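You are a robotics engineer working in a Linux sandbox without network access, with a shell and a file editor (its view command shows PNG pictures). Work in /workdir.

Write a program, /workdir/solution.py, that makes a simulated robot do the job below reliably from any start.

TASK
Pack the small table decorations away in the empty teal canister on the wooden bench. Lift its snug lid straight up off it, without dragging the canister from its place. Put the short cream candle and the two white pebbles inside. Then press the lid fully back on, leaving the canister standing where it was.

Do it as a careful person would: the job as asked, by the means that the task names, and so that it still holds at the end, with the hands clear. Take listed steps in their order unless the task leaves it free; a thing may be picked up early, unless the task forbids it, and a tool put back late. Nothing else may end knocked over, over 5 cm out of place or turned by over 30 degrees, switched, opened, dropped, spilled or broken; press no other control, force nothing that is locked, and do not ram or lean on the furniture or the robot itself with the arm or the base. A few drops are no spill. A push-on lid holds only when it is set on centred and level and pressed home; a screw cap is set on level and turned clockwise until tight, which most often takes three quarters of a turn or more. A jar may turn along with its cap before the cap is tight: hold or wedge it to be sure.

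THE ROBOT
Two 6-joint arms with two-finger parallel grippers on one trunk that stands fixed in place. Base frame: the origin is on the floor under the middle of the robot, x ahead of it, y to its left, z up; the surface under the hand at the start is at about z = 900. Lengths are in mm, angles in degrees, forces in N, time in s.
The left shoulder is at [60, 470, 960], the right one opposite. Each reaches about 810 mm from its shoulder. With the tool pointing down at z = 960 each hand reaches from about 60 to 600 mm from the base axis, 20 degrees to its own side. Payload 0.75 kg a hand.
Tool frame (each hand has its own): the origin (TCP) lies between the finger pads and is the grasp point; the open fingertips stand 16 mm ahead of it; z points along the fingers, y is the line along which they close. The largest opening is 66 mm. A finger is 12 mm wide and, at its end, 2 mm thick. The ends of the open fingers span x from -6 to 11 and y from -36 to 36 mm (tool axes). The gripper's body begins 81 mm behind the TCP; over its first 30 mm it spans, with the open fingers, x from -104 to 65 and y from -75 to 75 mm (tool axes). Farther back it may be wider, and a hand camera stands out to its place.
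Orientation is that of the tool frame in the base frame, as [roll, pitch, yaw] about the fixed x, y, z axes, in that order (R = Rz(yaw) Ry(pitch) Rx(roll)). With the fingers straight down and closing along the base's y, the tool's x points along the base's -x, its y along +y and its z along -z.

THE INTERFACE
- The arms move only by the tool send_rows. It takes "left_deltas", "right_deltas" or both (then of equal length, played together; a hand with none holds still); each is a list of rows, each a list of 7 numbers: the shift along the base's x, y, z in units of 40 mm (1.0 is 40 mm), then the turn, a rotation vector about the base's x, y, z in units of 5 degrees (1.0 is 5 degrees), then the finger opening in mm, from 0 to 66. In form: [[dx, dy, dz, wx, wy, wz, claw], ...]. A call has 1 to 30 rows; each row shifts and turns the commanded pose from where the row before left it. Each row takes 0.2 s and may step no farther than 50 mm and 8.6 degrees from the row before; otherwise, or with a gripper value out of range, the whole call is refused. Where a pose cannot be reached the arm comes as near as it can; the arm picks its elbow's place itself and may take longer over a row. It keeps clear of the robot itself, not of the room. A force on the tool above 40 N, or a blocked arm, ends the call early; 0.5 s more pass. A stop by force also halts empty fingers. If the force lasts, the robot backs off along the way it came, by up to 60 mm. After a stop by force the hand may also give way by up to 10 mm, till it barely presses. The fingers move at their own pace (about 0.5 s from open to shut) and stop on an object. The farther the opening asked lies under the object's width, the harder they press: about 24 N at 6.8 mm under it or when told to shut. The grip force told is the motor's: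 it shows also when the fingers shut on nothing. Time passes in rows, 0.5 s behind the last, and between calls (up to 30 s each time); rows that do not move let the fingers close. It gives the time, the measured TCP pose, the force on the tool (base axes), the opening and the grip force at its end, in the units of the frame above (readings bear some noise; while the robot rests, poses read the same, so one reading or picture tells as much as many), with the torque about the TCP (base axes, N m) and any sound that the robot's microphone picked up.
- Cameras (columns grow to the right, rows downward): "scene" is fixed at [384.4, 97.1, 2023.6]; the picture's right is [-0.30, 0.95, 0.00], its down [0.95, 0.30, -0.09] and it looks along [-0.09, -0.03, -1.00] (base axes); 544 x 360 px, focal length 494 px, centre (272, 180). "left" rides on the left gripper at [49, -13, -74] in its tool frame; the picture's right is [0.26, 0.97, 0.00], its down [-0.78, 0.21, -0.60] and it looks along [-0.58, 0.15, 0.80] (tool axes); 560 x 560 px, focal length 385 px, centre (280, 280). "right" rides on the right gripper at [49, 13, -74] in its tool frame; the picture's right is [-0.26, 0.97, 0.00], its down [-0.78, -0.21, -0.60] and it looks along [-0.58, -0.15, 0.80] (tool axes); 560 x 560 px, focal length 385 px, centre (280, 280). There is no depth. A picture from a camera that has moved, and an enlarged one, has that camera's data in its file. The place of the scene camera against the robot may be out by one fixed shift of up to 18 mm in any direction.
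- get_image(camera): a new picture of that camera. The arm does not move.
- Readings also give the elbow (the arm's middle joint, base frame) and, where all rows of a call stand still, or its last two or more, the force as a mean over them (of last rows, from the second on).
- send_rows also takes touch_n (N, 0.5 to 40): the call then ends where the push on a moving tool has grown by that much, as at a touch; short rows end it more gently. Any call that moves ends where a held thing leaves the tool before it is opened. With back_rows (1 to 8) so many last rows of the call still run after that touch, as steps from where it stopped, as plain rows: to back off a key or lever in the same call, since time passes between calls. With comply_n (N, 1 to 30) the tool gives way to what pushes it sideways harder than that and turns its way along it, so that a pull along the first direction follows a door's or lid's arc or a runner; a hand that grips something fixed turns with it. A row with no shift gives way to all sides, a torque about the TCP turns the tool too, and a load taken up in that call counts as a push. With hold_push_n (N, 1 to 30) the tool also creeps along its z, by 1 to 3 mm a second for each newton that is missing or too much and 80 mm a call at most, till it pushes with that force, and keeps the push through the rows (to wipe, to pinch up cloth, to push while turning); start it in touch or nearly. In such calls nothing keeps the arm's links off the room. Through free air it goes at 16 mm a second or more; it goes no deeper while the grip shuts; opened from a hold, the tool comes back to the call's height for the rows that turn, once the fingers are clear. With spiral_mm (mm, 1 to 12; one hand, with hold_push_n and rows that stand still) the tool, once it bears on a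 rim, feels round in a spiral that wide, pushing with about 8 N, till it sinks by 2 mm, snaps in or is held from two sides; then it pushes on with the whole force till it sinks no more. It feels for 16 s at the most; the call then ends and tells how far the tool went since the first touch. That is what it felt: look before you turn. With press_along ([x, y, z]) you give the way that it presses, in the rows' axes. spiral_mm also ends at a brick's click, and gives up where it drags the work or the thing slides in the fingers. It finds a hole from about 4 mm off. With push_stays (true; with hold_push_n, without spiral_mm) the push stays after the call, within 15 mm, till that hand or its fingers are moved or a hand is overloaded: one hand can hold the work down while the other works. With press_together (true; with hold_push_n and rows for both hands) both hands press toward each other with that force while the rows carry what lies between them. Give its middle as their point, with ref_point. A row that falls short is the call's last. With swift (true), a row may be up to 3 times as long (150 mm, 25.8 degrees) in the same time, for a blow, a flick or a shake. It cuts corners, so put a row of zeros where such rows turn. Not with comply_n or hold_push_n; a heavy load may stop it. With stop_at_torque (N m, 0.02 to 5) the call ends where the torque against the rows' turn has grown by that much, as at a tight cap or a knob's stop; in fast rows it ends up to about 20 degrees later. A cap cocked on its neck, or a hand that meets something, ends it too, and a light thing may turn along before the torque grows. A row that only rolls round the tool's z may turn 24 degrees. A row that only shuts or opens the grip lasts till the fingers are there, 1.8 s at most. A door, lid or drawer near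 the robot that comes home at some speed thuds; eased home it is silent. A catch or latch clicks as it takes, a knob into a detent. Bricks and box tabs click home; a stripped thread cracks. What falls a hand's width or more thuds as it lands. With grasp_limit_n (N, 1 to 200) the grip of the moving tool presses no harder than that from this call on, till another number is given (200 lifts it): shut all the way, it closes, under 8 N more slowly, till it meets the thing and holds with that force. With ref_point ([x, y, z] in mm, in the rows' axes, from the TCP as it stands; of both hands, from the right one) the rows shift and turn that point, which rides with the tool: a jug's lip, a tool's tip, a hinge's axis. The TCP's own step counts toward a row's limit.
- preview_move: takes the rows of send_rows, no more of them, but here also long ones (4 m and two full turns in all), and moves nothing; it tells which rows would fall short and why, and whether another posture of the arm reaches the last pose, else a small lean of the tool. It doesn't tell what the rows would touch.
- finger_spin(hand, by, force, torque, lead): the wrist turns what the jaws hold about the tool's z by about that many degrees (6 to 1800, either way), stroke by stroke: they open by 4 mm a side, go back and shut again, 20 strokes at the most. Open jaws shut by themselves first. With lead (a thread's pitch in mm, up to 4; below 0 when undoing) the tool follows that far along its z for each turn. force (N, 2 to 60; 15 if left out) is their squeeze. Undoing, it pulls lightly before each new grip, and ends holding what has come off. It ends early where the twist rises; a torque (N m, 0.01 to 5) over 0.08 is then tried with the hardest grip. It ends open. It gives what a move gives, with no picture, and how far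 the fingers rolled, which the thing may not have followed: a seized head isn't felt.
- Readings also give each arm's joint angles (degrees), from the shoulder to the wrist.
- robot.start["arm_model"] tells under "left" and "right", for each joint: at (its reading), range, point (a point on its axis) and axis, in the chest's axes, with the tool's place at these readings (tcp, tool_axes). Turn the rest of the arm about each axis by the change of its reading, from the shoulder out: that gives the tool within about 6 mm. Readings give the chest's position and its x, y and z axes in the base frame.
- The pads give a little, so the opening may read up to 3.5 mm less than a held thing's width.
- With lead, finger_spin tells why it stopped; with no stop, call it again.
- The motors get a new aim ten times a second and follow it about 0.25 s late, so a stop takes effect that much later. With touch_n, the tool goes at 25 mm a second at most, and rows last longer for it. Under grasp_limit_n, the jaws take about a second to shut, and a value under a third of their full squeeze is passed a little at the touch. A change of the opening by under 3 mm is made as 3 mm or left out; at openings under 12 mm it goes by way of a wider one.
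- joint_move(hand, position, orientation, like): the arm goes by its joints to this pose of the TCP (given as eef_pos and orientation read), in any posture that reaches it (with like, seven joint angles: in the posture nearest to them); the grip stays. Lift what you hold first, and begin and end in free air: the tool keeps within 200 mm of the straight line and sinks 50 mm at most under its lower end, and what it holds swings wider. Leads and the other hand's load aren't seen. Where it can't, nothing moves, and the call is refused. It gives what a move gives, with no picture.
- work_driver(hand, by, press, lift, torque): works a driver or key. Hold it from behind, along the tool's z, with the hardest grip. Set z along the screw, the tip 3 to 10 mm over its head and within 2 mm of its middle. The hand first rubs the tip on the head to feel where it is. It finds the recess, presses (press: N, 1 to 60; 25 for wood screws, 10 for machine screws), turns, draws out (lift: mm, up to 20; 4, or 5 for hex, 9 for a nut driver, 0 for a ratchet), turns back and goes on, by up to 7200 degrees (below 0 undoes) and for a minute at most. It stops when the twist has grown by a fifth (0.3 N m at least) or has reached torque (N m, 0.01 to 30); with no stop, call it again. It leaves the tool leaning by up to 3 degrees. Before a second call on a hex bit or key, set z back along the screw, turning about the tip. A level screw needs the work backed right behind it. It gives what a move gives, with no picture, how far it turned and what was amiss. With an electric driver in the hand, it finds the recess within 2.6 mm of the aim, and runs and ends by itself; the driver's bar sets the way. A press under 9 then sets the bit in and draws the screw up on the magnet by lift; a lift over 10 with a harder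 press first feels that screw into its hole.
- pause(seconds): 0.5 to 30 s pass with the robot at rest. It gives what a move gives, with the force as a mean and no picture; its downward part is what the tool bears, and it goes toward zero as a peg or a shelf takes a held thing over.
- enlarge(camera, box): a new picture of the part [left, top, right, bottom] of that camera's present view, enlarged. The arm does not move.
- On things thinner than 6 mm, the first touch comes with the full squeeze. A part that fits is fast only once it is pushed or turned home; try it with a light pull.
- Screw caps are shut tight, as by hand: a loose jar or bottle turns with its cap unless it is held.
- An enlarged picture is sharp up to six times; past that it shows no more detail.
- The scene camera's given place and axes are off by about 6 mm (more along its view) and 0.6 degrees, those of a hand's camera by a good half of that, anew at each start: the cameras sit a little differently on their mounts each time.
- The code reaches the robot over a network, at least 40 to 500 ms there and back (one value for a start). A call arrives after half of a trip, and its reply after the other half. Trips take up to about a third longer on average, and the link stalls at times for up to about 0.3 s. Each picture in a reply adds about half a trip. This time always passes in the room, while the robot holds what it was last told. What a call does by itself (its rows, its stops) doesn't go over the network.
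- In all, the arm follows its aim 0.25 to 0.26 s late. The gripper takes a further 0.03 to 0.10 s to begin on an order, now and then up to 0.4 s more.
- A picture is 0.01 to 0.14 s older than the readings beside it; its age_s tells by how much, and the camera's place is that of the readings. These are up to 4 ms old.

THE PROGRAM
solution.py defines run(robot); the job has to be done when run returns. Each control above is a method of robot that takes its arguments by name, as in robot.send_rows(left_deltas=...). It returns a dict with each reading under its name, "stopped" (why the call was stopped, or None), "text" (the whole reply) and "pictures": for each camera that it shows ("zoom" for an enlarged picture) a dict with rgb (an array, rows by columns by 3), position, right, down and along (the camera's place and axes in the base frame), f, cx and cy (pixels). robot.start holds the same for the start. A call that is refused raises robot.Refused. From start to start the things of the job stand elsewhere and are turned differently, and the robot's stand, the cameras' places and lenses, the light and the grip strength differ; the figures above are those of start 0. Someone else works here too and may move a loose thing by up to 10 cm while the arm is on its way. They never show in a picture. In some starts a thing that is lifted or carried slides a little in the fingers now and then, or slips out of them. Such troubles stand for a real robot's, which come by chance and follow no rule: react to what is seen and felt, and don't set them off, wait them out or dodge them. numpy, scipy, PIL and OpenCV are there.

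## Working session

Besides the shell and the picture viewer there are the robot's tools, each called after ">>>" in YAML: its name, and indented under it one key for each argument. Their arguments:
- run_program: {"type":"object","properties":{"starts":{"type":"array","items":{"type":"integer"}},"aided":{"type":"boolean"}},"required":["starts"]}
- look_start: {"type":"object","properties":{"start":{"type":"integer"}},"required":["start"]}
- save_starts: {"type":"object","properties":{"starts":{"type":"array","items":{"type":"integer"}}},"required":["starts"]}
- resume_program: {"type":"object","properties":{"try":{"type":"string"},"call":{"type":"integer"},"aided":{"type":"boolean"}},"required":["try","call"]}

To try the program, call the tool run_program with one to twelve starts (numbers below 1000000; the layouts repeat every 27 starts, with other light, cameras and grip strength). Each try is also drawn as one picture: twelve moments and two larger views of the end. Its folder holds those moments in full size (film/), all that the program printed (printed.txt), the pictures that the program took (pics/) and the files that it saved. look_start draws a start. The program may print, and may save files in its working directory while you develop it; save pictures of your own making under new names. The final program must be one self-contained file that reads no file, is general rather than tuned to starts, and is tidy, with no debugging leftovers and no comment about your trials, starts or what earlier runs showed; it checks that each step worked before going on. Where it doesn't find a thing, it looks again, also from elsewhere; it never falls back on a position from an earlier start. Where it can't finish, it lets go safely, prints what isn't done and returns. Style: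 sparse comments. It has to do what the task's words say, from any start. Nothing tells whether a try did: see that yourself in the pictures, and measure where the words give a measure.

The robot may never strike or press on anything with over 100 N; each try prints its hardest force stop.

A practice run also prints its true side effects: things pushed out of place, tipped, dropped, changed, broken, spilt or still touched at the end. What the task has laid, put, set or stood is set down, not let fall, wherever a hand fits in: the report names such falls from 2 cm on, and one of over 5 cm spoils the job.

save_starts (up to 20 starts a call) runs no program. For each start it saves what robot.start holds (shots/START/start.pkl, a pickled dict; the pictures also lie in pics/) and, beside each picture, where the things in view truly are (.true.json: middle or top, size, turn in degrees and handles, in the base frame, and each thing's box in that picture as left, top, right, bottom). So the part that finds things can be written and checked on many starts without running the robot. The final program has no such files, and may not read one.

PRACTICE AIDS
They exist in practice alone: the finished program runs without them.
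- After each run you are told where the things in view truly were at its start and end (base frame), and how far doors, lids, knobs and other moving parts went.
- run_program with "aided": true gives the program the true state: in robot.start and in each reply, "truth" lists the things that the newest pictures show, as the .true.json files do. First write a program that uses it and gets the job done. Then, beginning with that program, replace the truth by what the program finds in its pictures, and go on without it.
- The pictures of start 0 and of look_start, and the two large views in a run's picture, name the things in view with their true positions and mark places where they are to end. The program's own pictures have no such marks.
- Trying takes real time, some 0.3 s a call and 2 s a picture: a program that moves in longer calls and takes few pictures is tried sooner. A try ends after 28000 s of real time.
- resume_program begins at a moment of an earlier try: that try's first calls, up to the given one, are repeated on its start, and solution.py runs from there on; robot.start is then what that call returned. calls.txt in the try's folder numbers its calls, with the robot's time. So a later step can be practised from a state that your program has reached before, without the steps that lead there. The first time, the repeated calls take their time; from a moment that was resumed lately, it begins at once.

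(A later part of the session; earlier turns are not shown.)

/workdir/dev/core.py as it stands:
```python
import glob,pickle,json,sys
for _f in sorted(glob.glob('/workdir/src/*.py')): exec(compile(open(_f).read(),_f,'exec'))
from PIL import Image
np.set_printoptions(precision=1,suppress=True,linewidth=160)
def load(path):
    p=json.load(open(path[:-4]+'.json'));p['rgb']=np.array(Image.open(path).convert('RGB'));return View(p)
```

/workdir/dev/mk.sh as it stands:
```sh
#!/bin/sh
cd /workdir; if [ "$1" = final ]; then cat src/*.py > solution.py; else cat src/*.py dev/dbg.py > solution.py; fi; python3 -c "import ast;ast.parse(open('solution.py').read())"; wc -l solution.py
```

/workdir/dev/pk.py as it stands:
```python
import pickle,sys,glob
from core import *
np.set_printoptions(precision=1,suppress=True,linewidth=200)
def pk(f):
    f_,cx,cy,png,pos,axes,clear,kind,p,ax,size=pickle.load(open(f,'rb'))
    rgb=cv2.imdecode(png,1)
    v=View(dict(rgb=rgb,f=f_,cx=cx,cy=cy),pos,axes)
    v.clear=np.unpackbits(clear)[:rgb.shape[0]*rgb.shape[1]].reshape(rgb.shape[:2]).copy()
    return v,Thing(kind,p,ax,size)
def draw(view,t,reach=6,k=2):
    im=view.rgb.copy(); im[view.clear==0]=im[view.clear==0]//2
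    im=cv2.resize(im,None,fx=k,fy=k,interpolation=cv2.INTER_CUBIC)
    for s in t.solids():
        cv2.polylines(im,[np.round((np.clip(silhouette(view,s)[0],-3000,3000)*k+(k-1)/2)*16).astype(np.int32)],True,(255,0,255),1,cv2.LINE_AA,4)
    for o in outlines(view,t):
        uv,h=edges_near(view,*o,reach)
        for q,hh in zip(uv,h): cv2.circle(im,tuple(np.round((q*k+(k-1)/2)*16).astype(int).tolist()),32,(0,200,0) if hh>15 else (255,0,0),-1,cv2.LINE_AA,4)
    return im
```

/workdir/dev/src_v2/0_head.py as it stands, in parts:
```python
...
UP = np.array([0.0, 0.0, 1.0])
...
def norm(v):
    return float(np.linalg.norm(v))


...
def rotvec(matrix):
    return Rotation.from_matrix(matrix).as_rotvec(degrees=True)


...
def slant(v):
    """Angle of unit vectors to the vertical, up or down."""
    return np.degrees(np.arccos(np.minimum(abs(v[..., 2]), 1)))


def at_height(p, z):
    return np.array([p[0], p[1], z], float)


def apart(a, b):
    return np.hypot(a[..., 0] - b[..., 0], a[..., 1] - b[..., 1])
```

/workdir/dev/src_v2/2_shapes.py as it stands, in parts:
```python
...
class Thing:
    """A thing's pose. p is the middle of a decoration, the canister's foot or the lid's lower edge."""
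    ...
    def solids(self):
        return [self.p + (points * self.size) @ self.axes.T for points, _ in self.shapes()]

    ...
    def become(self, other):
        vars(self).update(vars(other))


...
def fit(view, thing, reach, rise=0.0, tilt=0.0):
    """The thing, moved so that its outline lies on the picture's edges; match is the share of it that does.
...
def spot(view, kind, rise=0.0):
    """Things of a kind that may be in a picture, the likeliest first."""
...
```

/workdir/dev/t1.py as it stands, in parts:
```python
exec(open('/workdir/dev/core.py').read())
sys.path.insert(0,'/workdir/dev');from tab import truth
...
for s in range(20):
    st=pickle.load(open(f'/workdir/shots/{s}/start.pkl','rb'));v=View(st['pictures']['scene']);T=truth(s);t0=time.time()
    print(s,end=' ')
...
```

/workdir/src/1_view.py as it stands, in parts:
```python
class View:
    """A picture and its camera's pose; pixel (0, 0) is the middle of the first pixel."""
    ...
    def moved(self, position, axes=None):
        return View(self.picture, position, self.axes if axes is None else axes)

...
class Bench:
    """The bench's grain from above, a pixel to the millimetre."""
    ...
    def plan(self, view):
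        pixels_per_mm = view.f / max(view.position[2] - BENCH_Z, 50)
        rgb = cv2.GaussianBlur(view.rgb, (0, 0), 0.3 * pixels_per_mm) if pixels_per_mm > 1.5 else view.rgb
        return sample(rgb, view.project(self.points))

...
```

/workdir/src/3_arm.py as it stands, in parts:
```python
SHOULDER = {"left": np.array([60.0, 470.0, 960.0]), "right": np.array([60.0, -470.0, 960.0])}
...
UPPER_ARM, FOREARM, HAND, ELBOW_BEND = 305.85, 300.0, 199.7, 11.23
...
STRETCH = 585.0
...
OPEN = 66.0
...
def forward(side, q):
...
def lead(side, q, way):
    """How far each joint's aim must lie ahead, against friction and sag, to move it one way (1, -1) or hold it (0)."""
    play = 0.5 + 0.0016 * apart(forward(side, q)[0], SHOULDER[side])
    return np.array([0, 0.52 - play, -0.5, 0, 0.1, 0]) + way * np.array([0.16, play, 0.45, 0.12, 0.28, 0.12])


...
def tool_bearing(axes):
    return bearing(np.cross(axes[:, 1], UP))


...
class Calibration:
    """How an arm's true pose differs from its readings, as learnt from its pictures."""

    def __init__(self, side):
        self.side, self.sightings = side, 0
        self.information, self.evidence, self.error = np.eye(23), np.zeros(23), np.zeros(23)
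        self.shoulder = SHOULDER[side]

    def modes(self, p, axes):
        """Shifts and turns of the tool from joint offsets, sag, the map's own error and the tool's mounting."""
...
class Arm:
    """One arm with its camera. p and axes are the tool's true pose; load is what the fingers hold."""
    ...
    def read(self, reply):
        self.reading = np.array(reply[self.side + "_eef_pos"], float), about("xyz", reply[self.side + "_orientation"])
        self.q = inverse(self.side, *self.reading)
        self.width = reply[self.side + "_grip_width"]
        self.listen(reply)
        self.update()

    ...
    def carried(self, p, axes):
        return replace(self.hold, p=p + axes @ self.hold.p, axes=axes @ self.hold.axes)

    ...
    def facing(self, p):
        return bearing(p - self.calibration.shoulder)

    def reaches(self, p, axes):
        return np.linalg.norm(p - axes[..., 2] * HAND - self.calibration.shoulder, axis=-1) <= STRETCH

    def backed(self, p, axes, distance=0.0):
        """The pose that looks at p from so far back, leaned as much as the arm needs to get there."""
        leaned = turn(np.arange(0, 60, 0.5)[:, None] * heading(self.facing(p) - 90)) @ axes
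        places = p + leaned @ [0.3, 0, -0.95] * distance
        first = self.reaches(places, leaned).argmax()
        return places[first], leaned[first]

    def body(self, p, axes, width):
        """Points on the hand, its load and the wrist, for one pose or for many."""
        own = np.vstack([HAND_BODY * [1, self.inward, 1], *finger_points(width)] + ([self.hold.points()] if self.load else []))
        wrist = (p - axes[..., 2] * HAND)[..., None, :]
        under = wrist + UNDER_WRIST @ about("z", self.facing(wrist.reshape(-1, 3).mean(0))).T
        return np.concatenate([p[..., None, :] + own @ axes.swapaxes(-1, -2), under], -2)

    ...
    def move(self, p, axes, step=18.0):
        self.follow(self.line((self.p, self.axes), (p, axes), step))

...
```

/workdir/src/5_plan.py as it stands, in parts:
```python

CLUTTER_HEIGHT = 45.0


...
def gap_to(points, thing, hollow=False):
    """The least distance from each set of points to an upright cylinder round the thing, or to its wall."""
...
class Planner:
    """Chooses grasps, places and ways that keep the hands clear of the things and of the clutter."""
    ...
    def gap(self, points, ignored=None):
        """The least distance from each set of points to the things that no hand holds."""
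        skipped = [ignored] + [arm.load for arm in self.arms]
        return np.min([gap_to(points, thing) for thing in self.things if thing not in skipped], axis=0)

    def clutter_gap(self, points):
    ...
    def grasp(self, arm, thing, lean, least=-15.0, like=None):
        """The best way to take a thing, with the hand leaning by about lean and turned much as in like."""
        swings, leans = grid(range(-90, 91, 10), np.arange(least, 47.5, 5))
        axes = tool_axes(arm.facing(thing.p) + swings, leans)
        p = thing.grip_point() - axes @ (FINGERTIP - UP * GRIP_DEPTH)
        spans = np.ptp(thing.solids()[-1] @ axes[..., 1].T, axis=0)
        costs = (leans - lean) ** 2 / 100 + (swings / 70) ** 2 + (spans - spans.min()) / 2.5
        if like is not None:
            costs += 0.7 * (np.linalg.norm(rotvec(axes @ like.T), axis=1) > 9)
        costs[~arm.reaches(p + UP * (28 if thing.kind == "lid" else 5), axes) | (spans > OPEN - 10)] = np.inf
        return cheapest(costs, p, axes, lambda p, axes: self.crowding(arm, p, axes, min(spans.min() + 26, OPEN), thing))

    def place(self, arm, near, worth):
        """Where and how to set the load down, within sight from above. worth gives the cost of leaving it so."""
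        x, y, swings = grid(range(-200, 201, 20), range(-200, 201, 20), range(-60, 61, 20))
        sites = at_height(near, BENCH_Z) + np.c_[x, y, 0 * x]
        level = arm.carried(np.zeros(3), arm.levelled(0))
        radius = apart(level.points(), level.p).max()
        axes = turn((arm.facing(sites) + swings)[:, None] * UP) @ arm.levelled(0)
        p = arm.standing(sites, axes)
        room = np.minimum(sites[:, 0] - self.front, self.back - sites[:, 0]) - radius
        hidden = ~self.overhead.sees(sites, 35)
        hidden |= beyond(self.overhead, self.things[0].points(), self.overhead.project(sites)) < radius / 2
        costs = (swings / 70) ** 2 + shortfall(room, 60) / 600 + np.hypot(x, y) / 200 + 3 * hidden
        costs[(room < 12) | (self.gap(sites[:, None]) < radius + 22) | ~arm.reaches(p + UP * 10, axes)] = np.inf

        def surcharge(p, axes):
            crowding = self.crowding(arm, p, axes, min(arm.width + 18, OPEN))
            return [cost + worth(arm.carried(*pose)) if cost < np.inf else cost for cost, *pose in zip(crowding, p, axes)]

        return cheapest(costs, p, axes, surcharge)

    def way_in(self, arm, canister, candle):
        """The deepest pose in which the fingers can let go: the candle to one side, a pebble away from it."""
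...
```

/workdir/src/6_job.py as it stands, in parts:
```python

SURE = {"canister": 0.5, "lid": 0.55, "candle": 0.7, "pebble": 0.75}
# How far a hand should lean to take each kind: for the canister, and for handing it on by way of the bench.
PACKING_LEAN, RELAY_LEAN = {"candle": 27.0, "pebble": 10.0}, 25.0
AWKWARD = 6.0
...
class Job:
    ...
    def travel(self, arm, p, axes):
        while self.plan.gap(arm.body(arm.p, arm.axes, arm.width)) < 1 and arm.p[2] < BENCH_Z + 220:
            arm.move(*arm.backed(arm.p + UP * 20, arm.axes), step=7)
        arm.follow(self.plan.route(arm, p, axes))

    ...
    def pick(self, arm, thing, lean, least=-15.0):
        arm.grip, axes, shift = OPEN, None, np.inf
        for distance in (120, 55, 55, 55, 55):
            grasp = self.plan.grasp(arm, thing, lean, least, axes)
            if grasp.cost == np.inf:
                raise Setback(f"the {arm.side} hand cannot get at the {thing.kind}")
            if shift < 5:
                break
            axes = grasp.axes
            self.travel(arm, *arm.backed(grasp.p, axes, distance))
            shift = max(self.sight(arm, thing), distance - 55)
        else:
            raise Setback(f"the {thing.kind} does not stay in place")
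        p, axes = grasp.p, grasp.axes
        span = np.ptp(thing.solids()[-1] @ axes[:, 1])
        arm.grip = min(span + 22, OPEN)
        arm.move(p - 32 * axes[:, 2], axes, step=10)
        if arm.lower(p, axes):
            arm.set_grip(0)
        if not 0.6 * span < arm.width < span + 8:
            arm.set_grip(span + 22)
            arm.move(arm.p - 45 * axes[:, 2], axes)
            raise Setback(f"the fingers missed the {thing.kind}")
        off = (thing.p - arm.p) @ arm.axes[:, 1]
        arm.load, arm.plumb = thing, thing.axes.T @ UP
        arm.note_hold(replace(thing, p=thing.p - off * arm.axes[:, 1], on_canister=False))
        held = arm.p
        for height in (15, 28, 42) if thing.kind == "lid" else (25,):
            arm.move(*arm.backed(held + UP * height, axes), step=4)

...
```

View /tmp/a.png

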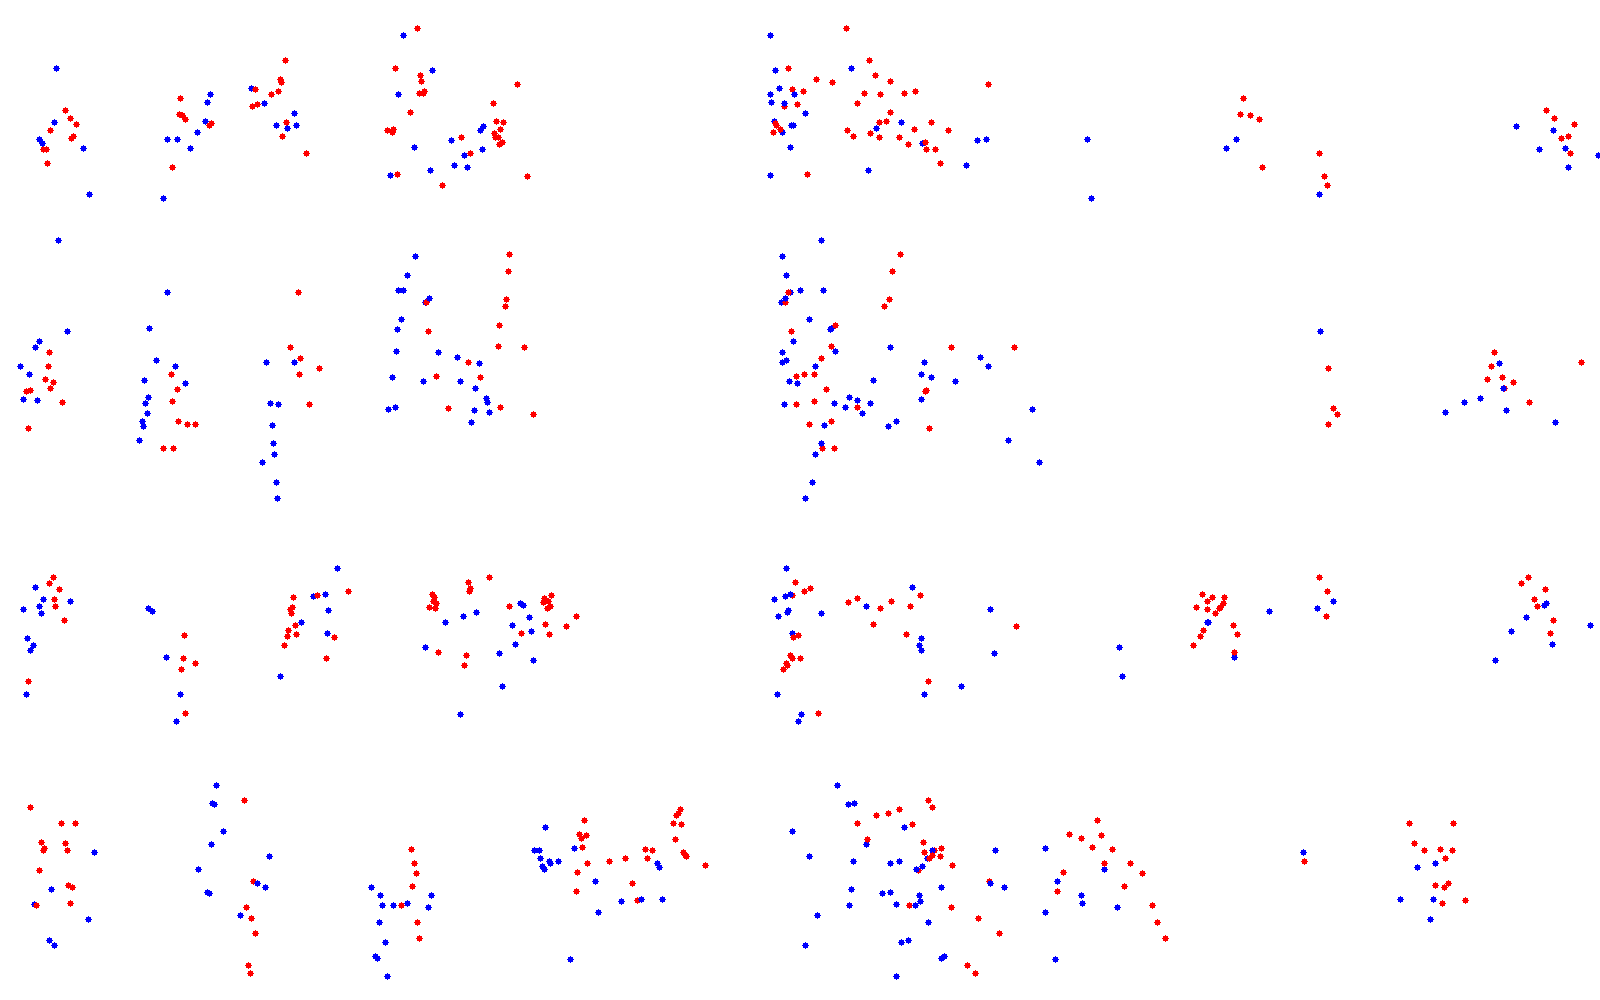

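```bash
cd /workdir; cat > dev/ed.py <<'EOF'
def sub(path, old, new):
    path = '/workdir/' + path
    s = open(path).read()
    assert s.count(old) == 1, (path, old, s.count(old))
    open(path, 'w').write(s.replace(old, new))
V,S,A,C,P,J,D='src/1_view.py','src/2_shapes.py','src/3_arm.py','src/4_scene.py','src/5_plan.py','src/6_job.py','dev/dbg.py'
EOF
cd dev; python3 - <<'EOF'
from ed import *
sub(A, '''    play = 0.5 + 0.0016 * apart(forward(side, q)[0], SHOULDER[side])
    return np.array([0, 0.52 - play, -0.5, 0, 0.1, 0]) + way * np.array([0.16, play, 0.45, 0.12, 0.28, 0.12])
''', '''    out = apart(forward(side, q)[0], SHOULDER[side]) / 100
    return np.array([0, -0.32 * out, -0.5, 0, 0, 0]) + way * np.array([0.14, 0.25 + 0.175 * out, 0.45, 0.08, 0.24, 0.12])
''')
sub(A, '''    def reaches(self, p, axes):
        return np.linalg.norm(p - axes[..., 2] * HAND - self.calibration.shoulder, axis=-1) <= STRETCH
''', '''    def reaches(self, p, axes, slack=0.0):
        return np.linalg.norm(p - axes[..., 2] * HAND - self.calibration.shoulder, axis=-1) <= STRETCH + slack
''')
sub(P, '''        return np.min([gap_to(points, thing) for thing in self.things if thing not in skipped], axis=0)
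''', '''        return np.min([gap_to(points, thing) - CANISTER_BERTH * (thing.kind == "canister")
                       for thing in self.things if thing not in skipped], axis=0)
''')
sub(P, '''CLUTTER_HEIGHT = 45.0
''', '''CLUTTER_HEIGHT, CANISTER_BERTH = 45.0, 6.0
''')
sub(P, '''        if like is not None:
            costs += 0.7 * (np.linalg.norm(rotvec(axes @ like.T), axis=1) > 9)
        costs[~arm.reaches(p + UP * (28 if thing.kind == "lid" else 5), axes) | (spans > OPEN - 10)] = np.inf
''', '''        alike = False if like is None else np.linalg.norm(rotvec(axes @ like.T), axis=1) < 4
        costs -= 0.7 * alike
        costs[~arm.reaches(p + UP * (28 if thing.kind == "lid" else 5), axes, 3 * alike) | (spans > OPEN - 10)] = np.inf
''')
sub(P, '''    def place(self, arm, near, worth):''', '''    def vantage(self, arm, p, axes, distance):
        """A pose that looks at p from so far back, raised till the hand is well clear."""
        for rise in range(0, 150, 10):
            pose = arm.backed(p + UP * rise, axes, distance)
            if self.gap(arm.body(*pose, max(arm.width, arm.grip))) > 12:
                break
        return pose

    def place(self, arm, near, worth):''')
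sub(P, '+ 3 * hidden', '+ 8 * hidden')
sub(J, 'self.travel(arm, *arm.backed(grasp.p, axes, distance))', 'self.travel(arm, *self.plan.vantage(arm, grasp.p, axes, distance))')
sub(J, 'arm.move(p - 32 * axes[:, 2], axes, step=10)\n', 'self.travel(arm, p - 32 * axes[:, 2], axes)\n')
EOF
cat > t2.py <<'EOF'
exec(open('/workdir/dev/core.py').read())
import time
class Rb: pass
def ch(arm, c): return 'c%.1f sw%.0f l%.0f' % (c.cost, (tool_bearing(c.axes) - arm.facing(c.p)+180)%360-180, slant(c.axes[:, 2]) * np.sign(c.axes[2, 0] * -1 + 1e-9))
def take(arm,t,g):
    arm.p,arm.axes=g.p,g.axes;arm.load=t;arm.plumb=t.axes.T@UP
    arm.hold=replace(t,p=arm.axes.T@(t.p-arm.p),axes=arm.axes.T@t.axes,on_canister=False);arm.width=np.ptp(t.solids()[-1]@g.axes[:,1])-1
def put(arm,c):
    arm.load.become(arm.carried(c.p,c.axes));arm.load=None
ims=[]
for s in map(int,sys.argv[1:]) if len(sys.argv)>1 else range(20):
    rb=Rb();rb.start=pickle.load(open(f'/workdir/shots/{s}/start.pkl','rb'));v=View(rb.start['pictures']['scene']);t0=time.time()
    B=Bench([v]);L,R=Arm(rb,'left'),Arm(rb,'right')
    lid=spot(v,'lid')[0];lid.p[2]=1021;can=Thing('canister',at_height(lid.p,900));items=spot(v,'candle')[:1]+spot(v,'pebble')[:2]
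    P=Planner(v,[can,lid]+items,[L,R])
    im=B.plan(v);im[:P.front-200,:,2]=255;im[P.back-200:,:,2]=255;print('strip',P.front,P.back,end=' ')
    g=P.grasp(R,lid,0,0);take(R,lid,g);aside=can.p+[0,-190,0];c=P.place(R,aside,lambda l:apart(l.p,aside)/40);put(R,c)
    print('START',s,'can',can.p[:2],'dL %.0f dR %.0f'%(apart(can.p,SHOULDER['left']),apart(can.p,SHOULDER['right'])),'lid',ch(R,g),'->',(lid.p-can.p)[:2],ch(R,c))
    cv2.circle(im,(int(lid.p[1]+640),int(lid.p[0]-200)),56,(0,255,255),2);inside=None
    for t in items:
        pc=lambda t:P.grasp(R,t,PACKING_LEAN[t.kind]).cost
        o='   %s %s direct %.1f'%(t.kind,t.p[:2],pc(t))
        if pc(t)>AWKWARD:
            g=P.grasp(L,t,RELAY_LEAN+5*(t.kind=='candle'),10.);o+=' | L '+ch(L,g)
            if g.cost<np.inf:
                take(L,t,g);w=P.way_in(L,can,inside);o+=' LIN '+ch(L,w)+' %s'%(L.carried(w.p,w.axes).p-can.p)
                c=P.place(L,can.p*[1,0,1],pc);put(L,c);o+=' -> %s %s'%(t.p[:2],ch(L,c))
                cv2.circle(im,(int(t.p[1]+640),int(t.p[0]-200)),20,(255,0,255),2)
        g=P.grasp(R,t,PACKING_LEAN[t.kind]);take(R,t,g);w=P.way_in(R,can,inside);put(R,w);P.things.remove(t)
        o+=' | R '+ch(R,g)+' | in '+ch(R,w)+' %s'%(t.p-can.p)
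        if t.kind=='candle':inside=t
        else:o+=' d%.0f'%apart(t.p,inside.p)
        print(o)
    ims.append(cv2.resize(im,None,fx=.33,fy=.33,interpolation=cv2.INTER_AREA))
while len(ims)%4:ims.append(ims[0]*0)
Image.fromarray(np.vstack([np.hstack(ims[k:k+4]) for k in range(0,len(ims),4)])).save('/workdir/dev/v.png')
EOF
python3 t2.py
```

```text
strip 250 512 START 0 can [417.1 -37.8] dL 621 dR 561 lid c8.0 sw0 l25 -> [ -20. -190.] c0.6 sw0 l25
   candle [467.2 346.7] direct inf | L c0.0 sw0 l30 LIN c10.9 sw15 l32 [ 14.4 -12.1  93.5] -> [317.1   0. ] c1.3 sw0 l30 | R c0.4 sw-40 l25 | in c7.5 sw-58 l28 [25.3 -4.3 89.4]
   pebble [308.4  83.2] direct 0.7 | R c0.7 sw30 l15 | in c12.2 sw58 l24 [-8.4 22.7 94.4] d43
   pebble [390.5 206.5] direct inf | L c1.1 sw70 l25 LIN c11.9 sw-29 l36 [  2.8 -31.4  87.1] -> [317.1  80. ] c1.6 sw-40 l25 | R c0.4 sw30 l15 | in c10.8 sw58 l28 [-8.6 23.  83.2] d44
strip 334 602 START 1 can [444.5 -51.4] dL 648 dR 568 lid c8.0 sw-10 l25 -> [   0. -190.] c0.1 sw0 l25
   candle [553.4 164. ] direct inf | L c0.1 sw0 l30 LIN cinf sw-90 l0 [13.4  9.9 98.6] -> [404.5 120. ] c2.7 sw0 l30 | R c1.8 sw-20 l40 | in c8.7 sw58 l36 [-7.1 22.7 94.3]
   pebble [531.1  84.1] direct inf | L c3.5 sw30 l25 LIN c16.3 sw0 l36 [  5.5  -7.4 117.8] -> [384.5  80. ] c6.2 sw20 l25 | R c4.3 sw-40 l30 | in c11.0 sw-43 l32 [28.1  1.2 85. ] d41
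   pebble [472.2 112.9] direct inf | L c0.4 sw40 l25 LIN c15.8 sw0 l36 [  6.2  -8.4 116.2] -> [364.5  40. ] c6.4 sw40 l25 | R c1.9 sw-60 l20 | in c12.5 sw-43 l28 [29.   1.2 97.3] d42
strip 252 528 START 2 can [ 413.3 -156.1] dL 719 dR 473 lid c0.9 sw10 l0 -> [   0. -190.] c0.0 sw0 l0
   candle [462.5 241.2] direct inf | L c0.0 sw-10 l30 LIN cinf sw-90 l0 [14.5  8.2 98.6] -> [433.3  20. ] c0.2 sw0 l30 | R c0.1 sw10 l25 | in c7.3 sw-72 l28 [ 21.5 -14.1  89.4]
   pebble [504.4  76. ] direct 16.0 | L c0.3 sw30 l25 LIN cinf sw-90 l0 [  4.9   2.8 117.7] -> [413.3   0. ] c0.4 sw-40 l25 | R c0.1 sw20 l10 | in c11.0 sw28 l36 [ 9.9 29.9 87.1] d46
   pebble [290.5 178.6] direct 7.8 | L c0.0 sw-10 l25 LIN cinf sw-90 l0 [  4.9   2.8 117.7] -> [393.3   0. ] c0.6 sw-40 l25 | R c0.2 sw30 l10 | in c12.1 sw43 l24 [ 1.4 24.1 94.4] d43
strip 232 506 START 3 can [406.7  -9.4] dL 592 dR 577 lid c10.8 sw0 l30 -> [   0. -190.] c0.5 sw0 l30
   candle [372.1 307.3] direct inf | L c0.0 sw0 l30 LIN c8.2 sw44 l32 [25.5 -4.1 91.8] -> [306.7 120. ] c1.0 sw0 l30 | R c0.1 sw-10 l30 | in c8.2 sw44 l28 [-3.3 23.5 89.4]
   pebble [395.8 236.4] direct inf | L c0.0 sw0 l25 LIN c10.6 sw0 l32 [ 16.5 -22.8  85. ] -> [ 306.7 -120. ] c2.2 sw20 l25 | R c1.1 sw70 l10 | in c11.2 sw-58 l32 [27.9 -3.4 85. ] d41
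   pebble [408.1 114. ] direct inf | L c0.0 sw0 l25 LIN c11.8 sw0 l24 [ 14.2 -19.6  94.4] -> [ 306.7 -100. ] c2.0 sw40 l25 | R c0.9 sw-60 l10 | in c13.2 sw-43 l32 [ 32.2   4.5 102. ] d40
strip 298 558 START 4 can [353.5 -57. ] dL 603 dR 507 lid c2.3 sw0 l10 -> [  60. -190.] c1.8 sw0 l10
   candle [492.5 236.2] direct inf | L c0.0 sw0 l30 LIN c9.2 sw29 l32 [ 22.2 -13.3  91.8] -> [353.5 120. ] c1.9 sw0 l30 | R c0.1 sw-0 l30 | in c7.3 sw-73 l32 [24.2 -9.  91.8]
   pebble [495.1 118.9] direct inf | L c0.1 sw-20 l25 LIN c12.1 sw-43 l36 [ -8.5 -29.8  91.9] -> [333.5 120. ] c6.7 sw-60 l25 | R c2.3 sw0 l25 | in c10.8 sw29 l32 [ 2.6 28.  85. ] d43
   pebble [416.2 258.9] direct inf | L c0.2 sw30 l25 LIN c14.4 sw-43 l36 [ -7.7 -27.2 108.1] -> [333.5 120. ] c6.5 sw-60 l25 | R c2.3 sw0 l25 | in c12.1 sw43 l24 [-4.  23.9 94.4] d43
strip 252 516 START 5 can [ 423.7 -133.6] dL 705 dR 495 lid c2.3 sw10 l10 -> [ -20. -190.] c0.6 sw0 l10
   candle [417.1  23.7] direct 0.4 | R c0.4 sw-40 l25 | in c7.3 sw73 l28 [-12.   22.7  89.4]
   pebble [487.4  67.5] direct 12.3 | L c3.3 sw-20 l25 LIN cinf sw-90 l0 [  4.8   2.9 117.7] -> [383.7  20. ] c0.5 sw-20 l25 | R c0.2 sw30 l10 | in c10.8 sw-29 l32 [27.4  6.2 85. ] d43
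   pebble [320.9  93.3] direct 2.7 | R c2.7 sw-30 l20 | in c12.7 sw-43 l20 [22.3 -0.9 99. ] d42
strip 250 522 START 6 can [366.6 -23.8] dL 581 dR 541 lid c5.6 sw0 l20 -> [   0. -190.] c0.0 sw0 l20
   candle [439.3  80.6] direct inf | L c0.2 sw-20 l30 LIN c8.2 sw-44 l28 [ -5.4 -23.1  89.4] -> [326.6 160. ] c2.7 sw0 l30 | R c1.8 sw-20 l40 | in c8.5 sw-73 l36 [22.5 -8.  94.3]
   pebble [274.9 113.3] direct 1.2 | R c1.2 sw-10 l20 | in c12.1 sw43 l24 [-4.4 23.8 94.4] d42
   pebble [354.3  92.5] direct inf | L c1.3 sw-70 l30 LIN c11.3 sw-58 l32 [-13.3 -24.8  85. ] -> [286.6 140. ] c6.3 sw-40 l30 | R c2.3 sw10 l25 | in c10.8 sw29 l32 [ 2.2 28.  85. ] d41
strip 290 572 START 7 can [396.9 -55.9] dL 625 dR 534 lid c5.6 sw0 l20 -> [   0. -190.] c0.1 sw0 l20
   candle [475.7 385.4] direct inf | L c0.1 sw0 l30 LIN c11.1 sw15 l32 [ 11.7 -10.7  93.5] -> [356.9 100. ] c1.2 sw0 l30 | R c0.3 sw-30 l30 | in c7.3 sw73 l32 [-15.2  21.   91.8]
   pebble [454.8 161. ] direct inf | L c1.0 sw-60 l25 LIN c13.4 sw0 l32 [ 12.6 -19.7 107.1] -> [336.9 120. ] c4.9 sw-40 l25 | R c2.2 sw0 l25 | in c12.1 sw-43 l24 [24.1  2.5 94.4] d43
   pebble [513.7 319.7] direct inf | L c0.7 sw60 l25 LIN c11.0 sw0 l32 [ 15.6 -24.4  88.4] -> [336.9  80. ] c4.7 sw60 l25 | R c1.7 sw-40 l20 | in c11.4 sw-29 l32 [28.9 11.  90.1] d45
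strip 342 606 START 8 can [391.1 -40.8] dL 609 dR 542 lid c5.6 sw0 l20 -> [  60. -190.] c1.9 sw0 l20
   candle [429.2 172.7] direct inf | L c0.0 sw0 l30 LIN c9.8 sw29 l32 [19.4 -9.9 93.5] -> [391.1 160. ] c10.5 sw0 l30 | R c7.9 sw0 l45 | in c11.5 sw-73 l36 [20.2 -8.4 94.5]
   pebble [414.4 324.2] direct inf | L c0.5 sw-40 l25 LIN c16.0 sw-29 l32 [  1.5 -29.5 102. ] -> [391.1 120. ] c15.6 sw60 l25 | R c12.9 sw-40 l45 | in c12.2 sw43 l24 [-3.1 24.  94.4] d40
   pebble [494.5 107.4] direct inf | L c0.7 sw60 l25 LIN c14.1 sw-29 l32 [  1.6 -30.9  90.1] -> [391.1 120. ] c15.4 sw60 l25 | R c12.6 sw-40 l45 | in c10.9 sw43 l32 [-3.6 27.9 85. ] d43
strip 348 612 START 9 can [ 485.3 -154.2] dL 755 dR 530 lid c3.7 sw0 l15 -> [   0. -190.] c8.0 sw0 l15
   candle [581.9 203.7] direct inf | L c0.0 sw10 l30 LIN cinf sw-90 l0 [13.8  9.4 98.6] -> [465.3   0. ] c0.3 sw0 l30 | R c0.2 sw-30 l25 | in c7.3 sw73 l28 [-9.5 23.9 89.4]
   pebble [533.7  49.1] direct 15.3 | L c0.4 sw-20 l25 LIN cinf sw-90 l0 [  4.7   3.2 117.7] -> [425.3 -20. ] c0.6 sw-20 l25 | R c0.2 sw30 l10 | in c12.1 sw-43 l24 [23.9 -3.5 94.4] d43
   pebble [453.   68.5] direct 7.9 | L c0.1 sw20 l25 LIN cinf sw-90 l0 [  4.7   3.2 117.7] -> [425.3 -20. ] c0.9 sw-40 l25 | R c0.2 sw30 l10 | in c10.8 sw-29 l32 [27.9  3.2 85. ] d43
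strip 232 504 START 10 can [321.9 -80.5] dL 610 dR 469 lid c0.9 sw10 l0 -> [  20. -190.] c0.7 sw0 l0
   candle [467.  263.9] direct inf | L c0.0 sw10 l30 LIN c9.8 sw-29 l32 [ -1.7 -21.7  93.5] -> [321.9  80. ] c0.5 sw0 l30 | R c0.1 sw0 l25 | in c7.3 sw-72 l28 [24.3 -8.3 89.4]
   pebble [371.1 325.9] direct inf | L c1.2 sw-60 l25 LIN c14.2 sw-29 l36 [ -2.6 -32.3 106.5] -> [301.9  60. ] c0.7 sw-20 l25 | R c0.2 sw0 l10 | in c12.1 sw43 l24 [-4.7 23.7 94.4] d43
   pebble [396.4 235.6] direct inf | L c0.5 sw50 l25 LIN c11.3 sw-43 l36 [-10.6 -29.7  87.1] -> [301.9  60. ] c1.2 sw-60 l25 | R c0.0 sw0 l10 | in c10.8 sw29 l32 [ 1.9 28.1 85. ] d43
strip 298 576 START 11 can [ 425.3 -138.3] dL 710 dR 493 lid c2.3 sw10 l10 -> [   0. -190.] c0.0 sw0 l10
   candle [425.7 299. ] direct inf | L c0.1 sw10 l30 LIN cinf sw-90 l0 [14.3  8.6 98.6] -> [485.3  20. ] c0.5 sw0 l30 | R c0.2 sw-10 l30 | in c7.3 sw-73 l32 [ 21.8 -14.   91.8]
   pebble [329.4  41. ] direct 1.3 | R c1.3 sw60 l10 | in c12.5 sw29 l24 [ 7.8 24.3 98. ] d41
   pebble [412.2  30.8] direct 1.2 | R c1.2 sw-30 l20 | in c10.8 sw29 l32 [ 8.6 26.8 85. ] d43
strip 214 492 START 12 can [ 274.9 -142.3] dL 649 dR 392 lid c0.9 sw10 l0 -> [  40. -190.] c1.6 sw0 l0
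   candle [353.1 119.7] direct 0.1 | R c0.1 sw0 l30 | in c7.3 sw-72 l32 [24.6 -8.1 91.8]
   pebble [443.2  65.1] direct 13.4 | L c2.0 sw90 l25 LIN c19.8 sw-15 l36 [  0.4  -5.  119.4] -> [294.9  20. ] c0.6 sw-40 l25 | R c0.1 sw20 l10 | in c11.0 sw28 l36 [ 1.8 31.5 87.1] d46
   pebble [330.9 187.7] direct 13.8 | L c0.5 sw50 l25 LIN c19.8 sw-15 l36 [  0.4  -5.  119.4] -> [294.9  20. ] c0.4 sw-20 l25 | R c0.2 sw30 l10 | in c12.1 sw43 l24 [-4.9 23.7 94.4] d43
strip 300 572 START 13 can [437.9 -85.3] dL 672 dR 539 lid c5.6 sw-10 l20 -> [   0. -190.] c0.0 sw0 l20
   candle [506.9 170. ] direct inf | L c0.1 sw0 l30 LIN cinf sw-90 l0 [13.8  9.4 98.6] -> [377.9  60. ] c0.6 sw0 l30 | R c0.2 sw-20 l25 | in c7.3 sw73 l28 [-13.   22.1  89.4]
   pebble [437.2 118.6] direct 12.9 | L c0.0 sw10 l25 LIN cinf sw-90 l0 [  4.7   3.2 117.7] -> [357.9  40. ] c1.6 sw-40 l25 | R c0.2 sw30 l10 | in c12.3 sw-44 l20 [20.6  0.2 95.3] d40
   pebble [541.2  84.2] direct inf | L c0.6 sw50 l25 LIN cinf sw-90 l0 [  4.7   3.2 117.7] -> [357.9  40. ] c1.7 sw-40 l25 | R c0.2 sw30 l10 | in c10.8 sw-29 l32 [27.1  7.5 85. ] d43
strip 246 518 START 14 can [ 327.5 -105.1] dL 634 dR 452 lid c0.9 sw0 l0 -> [  20. -190.] c0.9 sw0 l0
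   candle [453.2 166.2] direct inf | L c0.0 sw10 l30 LIN c12.2 sw-15 l36 [  4.1 -23.1  95.9] -> [407.5  40. ] c0.6 sw0 l30 | R c0.2 sw-20 l25 | in c7.3 sw72 l28 [-16.1  20.   89.4]
   pebble [318.5 105.8] direct 2.8 | R c2.8 sw-10 l20 | in c12.7 sw-43 l20 [22.   3.4 99. ] d42
   pebble [382.3 121. ] direct 7.3 | L c0.9 sw-60 l25 LIN c12.1 sw0 l36 [ 12.9 -27.6  96.8] -> [327.5  60. ] c0.6 sw-40 l25 | R c0.0 sw10 l10 | in c10.8 sw-29 l32 [25.7 11.3 85. ] d43
strip 246 524 START 15 can [ 344.  -126.2] dL 660 dR 446 lid c0.9 sw0 l0 -> [   0. -190.] c0.5 sw0 l0
   candle [422.3  91.6] direct 0.7 | R c0.7 sw0 l35 | in c7.5 sw72 l36 [-14.9  21.   94.2]
   pebble [354.6  62.4] direct 0.3 | R c0.3 sw-20 l15 | in c10.8 sw-28 l32 [26.3  9.8 85. ] d43
   pebble [438.5 207.5] direct inf | L c0.4 sw40 l25 LIN cinf sw-90 l0 [  5.1   2.4 117.7] -> [324.  40.] c0.6 sw-20 l25 | R c0.3 sw40 l10 | in c12.1 sw-43 l24 [24.1  2.3 94.4] d43
strip 256 520 START 16 can [343.1 -51.3] dL 593 dR 505 lid c2.3 sw10 l10 -> [  20. -190.] c0.7 sw0 l10
   candle [438.5 147. ] direct inf | L c0.0 sw-10 l30 LIN c9.0 sw-44 l32 [ -6.2 -20.9  93.5] -> [323.1 140. ] c1.8 sw0 l30 | R c0.7 sw0 l35 | in c7.5 sw73 l36 [-16.9  19.5  94.2]
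   pebble [364.8  83.7] direct inf | L c0.5 sw20 l25 LIN c12.3 sw0 l24 [ 10.8 -19.8  98. ] -> [303.1 100. ] c5.3 sw40 l25 | R c2.9 sw-40 l25 | in c12.1 sw-43 l24 [23.8  4.6 94.4] d43
   pebble [493.3  21.2] direct 12.8 | L c6.0 sw-40 l25 LIN c11.8 sw0 l24 [ 11.5 -21.3  94.4] -> [323.1 120. ] c4.4 sw-20 l25 | R c3.5 sw0 l25 | in c10.8 sw-29 l32 [25.3 12.3 85. ] d43
strip 238 506 START 17 can [312.7 -25.4] dL 556 dR 511 lid c2.3 sw-10 l10 -> [  40. -190.] c1.2 sw0 l10
   candle [356.8 291.5] direct inf | L c0.1 sw-10 l30 LIN c7.6 sw-58 l32 [-14.1 -21.7  91.8] -> [292.7 140. ] c2.2 sw0 l30 | R c0.2 sw0 l30 | in c7.3 sw-73 l32 [25.  -6.5 91.8]
   pebble [483.7 -17.9] direct 5.0 | R c5.0 sw0 l20 | in c11.0 sw29 l36 [-0.2 31.5 87.1] d46
   pebble [320.5 220.5] direct inf | L c0.1 sw-20 l25 LIN c12.4 sw-58 l24 [-13.2 -20.3  94.4] -> [272.7 140. ] c8.9 sw-60 l25 | R c4.4 sw-30 l30 | in c12.1 sw43 l24 [-6.4 23.3 94.4] d43
strip 316 584 START 18 can [ 411.2 -157.6] dL 719 dR 470 lid c0.9 sw10 l0 -> [  20. -190.] c0.6 sw0 l0
   candle [482.6 265.8] direct inf | L c0.0 sw10 l30 LIN cinf sw-90 l0 [14.5  8.1 98.6] -> [471.2   0. ] c0.4 sw0 l30 | R c0.1 sw-10 l25 | in c7.3 sw72 l28 [-11.5  23.   89.4]
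   pebble [408.2  24.3] direct 3.3 | R c3.3 sw-50 l20 | in c12.1 sw-43 l24 [24.1 -1.4 94.4] d43
   pebble [420.2 156.7] direct inf | L c0.7 sw-40 l25 LIN cinf sw-90 l0 [  4.9   2.8 117.7] -> [411.2   0. ] c0.3 sw-20 l25 | R c0.2 sw20 l10 | in c12.1 sw-43 l24 [24.1 -1.4 94.4] d43
strip 302 574 START 19 can [ 400.3 -174.7] dL 729 dR 451 lid c0.9 sw10 l0 -> [   0. -190.] c0.5 sw0 l0
   candle [427.2  -7.8] direct 0.1 | R c0.1 sw0 l25 | in c7.3 sw72 l28 [-11.2  23.1  89.4]
   pebble [348.8 -53.9] direct 1.3 | R c1.3 sw20 l5 | in c12.7 sw-43 l20 [22.2 -1.6 99. ] d42
   pebble [409.1  57.6] direct 3.2 | R c3.2 sw-30 l25 | in c11.0 sw-28 l36 [31.   6.  87.1] d46
```

```bash
cd /workdir/dev; cat > a20.py <<'EOF'
from core import *
import re
for d in sorted(glob.glob('../runs/019_start*')+glob.glob('../runs/016_start*')):
    sh=float(re.search(r'set_height \[(.*)\]',open(d+'/printed.txt').read()).group(1).split()[2])
    out=[]
    for f in sorted(glob.glob(d+'/pics/*_scene.png'))[2:12]:
        v=load(f);v=v.moved(v.position+[0,0,sh])
        out.append(' '.join('%s%.2f'%('C' if t.on_canister else 'b',t.match) for t in spot(v,'lid'))+' / '+' '.join('%.2f'%t.match for t in spot(v,'canister')))
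    print(d[-11:],' | '.join(out))
EOF
python3 a20.py; cat > a21.py <<'EOF'
from pk import *
for f in sorted(glob.glob('../runs/019_start*/fit*_candle.jpg')+glob.glob('../runs/019_start*/fit*_held.jpg')):
    v,t=pk(f.rsplit('_',1)[0]+'.pkl')
    if t.kind!='candle': continue
    if 'held' in f: r=[fit(v,t,*a) for a in ((3,2,2),(8,4,6))]
    else: r=[fit(v,t,*a) for a in ((4,0),(12,0),(4,2),(12,2))]
    print(f[8:],' | '.join('%.2f %s'%(s.match,s.p-t.p) for s in r))
EOF
python3 a21.py
```

```text
/016_start0 C0.97 / 0.64 | C0.97 / 0.66
016_start12 C1.00 b0.46 / 0.87 | b1.00 C0.68 / 1.00 | b1.00 C0.71 / 1.00 | b1.00 /  | b1.00 /  | b1.00 /  | b1.00 /  | b1.00 /  | b1.00 / 
/016_start3 C1.00 / 0.64
/016_start8 C0.97 / 0.55 | b0.98 / 0.64 | b0.98 / 0.63 | b0.99 / 0.63 | b0.98 / 0.63 | b1.00 / 0.63 | b1.00 / 0.64 | b0.98 / 0.64 | C0.93 / 0.52 | b0.96 / 0.64
/019_start0 C0.97 / 0.64 | C0.97 / 0.66 | b0.96 C0.64 / 0.99 | b0.94 C0.72 / 0.96 | b0.94 C0.68 / 0.95 | b0.95 C0.69 / 0.94
/019_start1 C1.00 / 0.71 | b1.00 C0.64 / 0.91 | b1.00 C0.66 / 0.91 | b1.00 C0.69 / 0.86 | b1.00 C0.64 / 0.95
/019_start3 C1.00 / 0.64 | b1.00 C0.65 / 0.94 | b1.00 C0.67 / 0.81 | b1.00 C0.67 / 0.81 | b1.00 C0.68 / 0.81
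/019_start4 C0.87 / 0.59 | b0.93 / 0.62 | b0.95 / 0.62 | b0.93 / 0.63 | b0.94 / 0.63 | b0.96 / 0.65
/019_start6 C0.99 / 0.64 | b1.00 C0.70 / 1.00 | b1.00 C0.68 / 1.00 | b1.00 C0.68 / 1.00 | b1.00 C0.65 / 0.99 | b1.00 C0.73 / 0.98 | b1.00 C0.72 / 0.99
/019_start9 C0.99 / 0.70 | C0.58 / 0.87 | C0.58 / 0.88 | C0.62 / 0.85 | C0.64 / 0.85 | C0.58 / 0.84 | C0.60 / 0.83 | C0.60 / 0.84 | C0.58 / 0.84 | C0.57 / 0.84
019_start0/fit004_candle.jpg 1.00 [-0. -0.  0.] | 1.00 [ 0. -0.  0.] | 1.00 [-1.4  0.5  1.5] | 1.00 [-1.4  0.5  1.5]
019_start0/fit005_candle.jpg 1.00 [-0. -0.  0.] | 1.00 [0. 0. 0.] | 1.00 [-1.1  0.4  1.3] | 1.00 [-1.1  0.4  1.3]
019_start0/fit006_held.jpg 1.00 [-0.  0.  0.] | 1.00 [-0.  0.  0.]
019_start0/fit007_candle.jpg 0.84 [ 0. -0.  0.] | 0.85 [ 0. -0.  0.] | 1.00 [-2.9  0.   1.9] | 1.00 [-2.9 -0.   2. ]
019_start0/fit008_candle.jpg 0.88 [0. 0. 0.] | 0.88 [0. 0. 0.] | 0.86 [-2.   1.1  1.6] | 0.86 [-2.1  1.1  1.7]
019_start0/fit009_candle.jpg 0.63 [-0. -0.  0.] | 0.61 [0. 0. 0.] | 1.00 [-3.2  0.3  2.4] | 1.00 [-3.2  0.3  2.4]
019_start0/fit010_held.jpg 0.99 [ 0. -0.  0.] | 1.00 [-0.  0.  0.]
019_start1/fit004_candle.jpg 0.96 [ 0. -0.  0.] | 0.95 [ 0. -0.  0.] | 1.00 [-1.5  1.   1.6] | 1.00 [-1.6  1.   1.6]
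019_start1/fit005_candle.jpg 1.00 [ 0. -0.  0.] | 1.00 [ 0. -0.  0.] | 1.00 [ 1.1 -0.6 -0.9] | 1.00 [ 1.1 -0.6 -0.9]
019_start1/fit006_held.jpg 0.90 [-0.  0.  0.] | 0.91 [-0.  0.  0.]
019_start1/fit007_candle.jpg 0.92 [0. 0. 0.] | 0.93 [0. 0. 0.] | 0.93 [-1.5 -1.2  1.1] | 0.93 [-1.5 -1.2  1.1]
019_start1/fit008_candle.jpg 0.93 [-0. -0.  0.] | 0.93 [0. 0. 0.] | 0.96 [-1.  -0.9  1. ] | 0.96 [-1.  -0.9  1. ]
019_start1/fit009_held.jpg 0.67 [0.1 0.  0.1] | 0.64 [0.3 0.2 0.2]
019_start3/fit004_candle.jpg 1.00 [-0. -0.  0.] | 1.00 [-0.  0.  0.] | 1.00 [-0.2  0.1  0.2] | 1.00 [-0.2  0.   0.2]
019_start3/fit005_candle.jpg 1.00 [ 0. -0.  0.] | 1.00 [ 0. -0.  0.] | 1.00 [-0.2  0.1  0.2] | 1.00 [-0.2  0.1  0.2]
019_start3/fit006_held.jpg 0.99 [-0.  0. -0.] | 0.99 [-0.  0.  0.]
019_start3/fit007_candle.jpg 0.90 [0. 0. 0.] | 0.90 [0. 0. 0.] | 1.00 [-1.8 -1.8  1.8] | 1.00 [-1.8 -1.8  1.8]
019_start3/fit008_candle.jpg 0.91 [ 0. -0.  0.] | 0.91 [0. 0. 0.] | 1.00 [-1.2 -1.2  1.3] | 1.00 [-1.2 -1.3  1.3]
019_start3/fit009_held.jpg 0.97 [-0. -0.  0.] | 0.97 [-0.  0. -0.]
019_start4/fit004_candle.jpg 0.84 [-0.  0.  0.] | 0.84 [0. 0. 0.] | 1.00 [-1.8  1.   1.7] | 1.00 [-1.8  1.   1.7]
019_start4/fit005_candle.jpg 0.94 [0. 0. 0.] | 0.94 [-0.  0.  0.] | 0.86 [-0.5  0.9  1.2] | 0.86 [-0.5  1.   1.2]
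019_start4/fit006_candle.jpg 0.86 [ 0. -0.  0.] | 0.84 [ 0. -0.  0.] | 1.00 [-1.4  1.1  1.5] | 1.00 [-1.4  1.1  1.5]
019_start4/fit007_held.jpg 1.00 [-0.  0.  0.] | 1.00 [-0.  0.  0.]
019_start4/fit008_candle.jpg 0.75 [-0. -0.  0.] | 0.75 [-0. -0.  0.] | 0.77 [-0.8 -1.9  1.3] | 0.77 [-0.8 -1.9  1.4]
019_start4/fit009_candle.jpg 0.76 [-0. -0.  0.] | 0.76 [ 0. -0.  0.] | 0.75 [-0.4 -1.3  1.1] | 0.75 [-0.4 -1.3  1.1]
019_start4/fit010_held.jpg 0.92 [ 0.  0. -0.] | 0.92 [ 0.  0. -0.]
019_start6/fit004_candle.jpg 0.92 [-0.  0.  0.] | 0.92 [-0.  0.  0.] | 1.00 [-1.1  1.8  1.7] | 1.00 [-1.1  1.8  1.7]
019_start6/fit005_candle.jpg 0.77 [ 0. -0.  0.] | 0.76 [0. 0. 0.] | 1.00 [-1.   1.8  1.7] | 1.00 [-1.   1.8  1.7]
019_start6/fit006_held.jpg 0.99 [-0.  0. -0.] | 0.99 [-0.  0.  0.]
019_start6/fit007_candle.jpg 0.74 [0. 0. 0.] | 0.74 [-0.  0.  0.] | 0.79 [-0.7 -2.   1. ] | 0.79 [-0.7 -2.   1.1]
019_start6/fit008_candle.jpg 0.59 [0. 0. 0.] | 0.59 [-0. -0.  0.] | 0.75 [-0.8 -2.7  1.2] | 0.75 [-0.8 -2.7  1.2]
019_start6/fit009_candle.jpg 0.70 [-0. -0.  0.] | 0.69 [-0.  0.  0.] | 0.75 [-1.  -2.7  1.4] | 0.75 [-1.  -2.8  1.4]
019_start6/fit010_candle.jpg 0.48 [2.3 3.8 0. ] | 0.48 [2.3 3.8 0. ] | 0.93 [-1.  -2.5  2.1] | 0.93 [-1.  -2.5  2.1]
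019_start6/fit011_candle.jpg 0.75 [0. 0. 0.] | 0.76 [0. 0. 0.] | 0.80 [-0.5 -1.4  0.7] | 0.79 [-0.5 -1.4  0.7]
019_start6/fit012_candle.jpg 0.71 [-0.  0.  0.] | 0.71 [-0.  0.  0.] | 0.77 [-0.6 -2.   0.9] | 0.77 [-0.6 -2.1  0.9]
019_start6/fit013_held.jpg 0.64 [0.  0.1 0.3] | 0.65 [0.  0.2 0.6]
019_start9/fit004_candle.jpg 0.90 [ 0. -0.  0.] | 0.90 [ 0. -0.  0.] | 1.00 [-2.6  0.8  2. ] | 1.00 [-2.6  0.8  2.1]
019_start9/fit005_candle.jpg 0.72 [-0.  0.  0.] | 0.73 [ 0. -0.  0.] | 1.00 [-2.4  0.9  2. ] | 1.00 [-2.4  0.9  2. ]
019_start9/fit006_held.jpg 1.00 [-0.  0.  0.] | 1.00 [-0.  0.  0.]
019_start9/fit007_candle.jpg 1.00 [0. 0. 0.] | 1.00 [0. 0. 0.] | 1.00 [-1.2 -0.7  1.4] | 1.00 [-1.2 -0.7  1.4]
019_start9/fit008_candle.jpg 0.92 [0. 0. 0.] | 0.92 [-0. -0.  0.] | 0.92 [-0.9 -0.5  1.3] | 0.92 [-0.9 -0.6  1.3]
019_start9/fit009_held.jpg 1.00 [-0. -0.  0.] | 1.00 [-0. -0.  0.]
```

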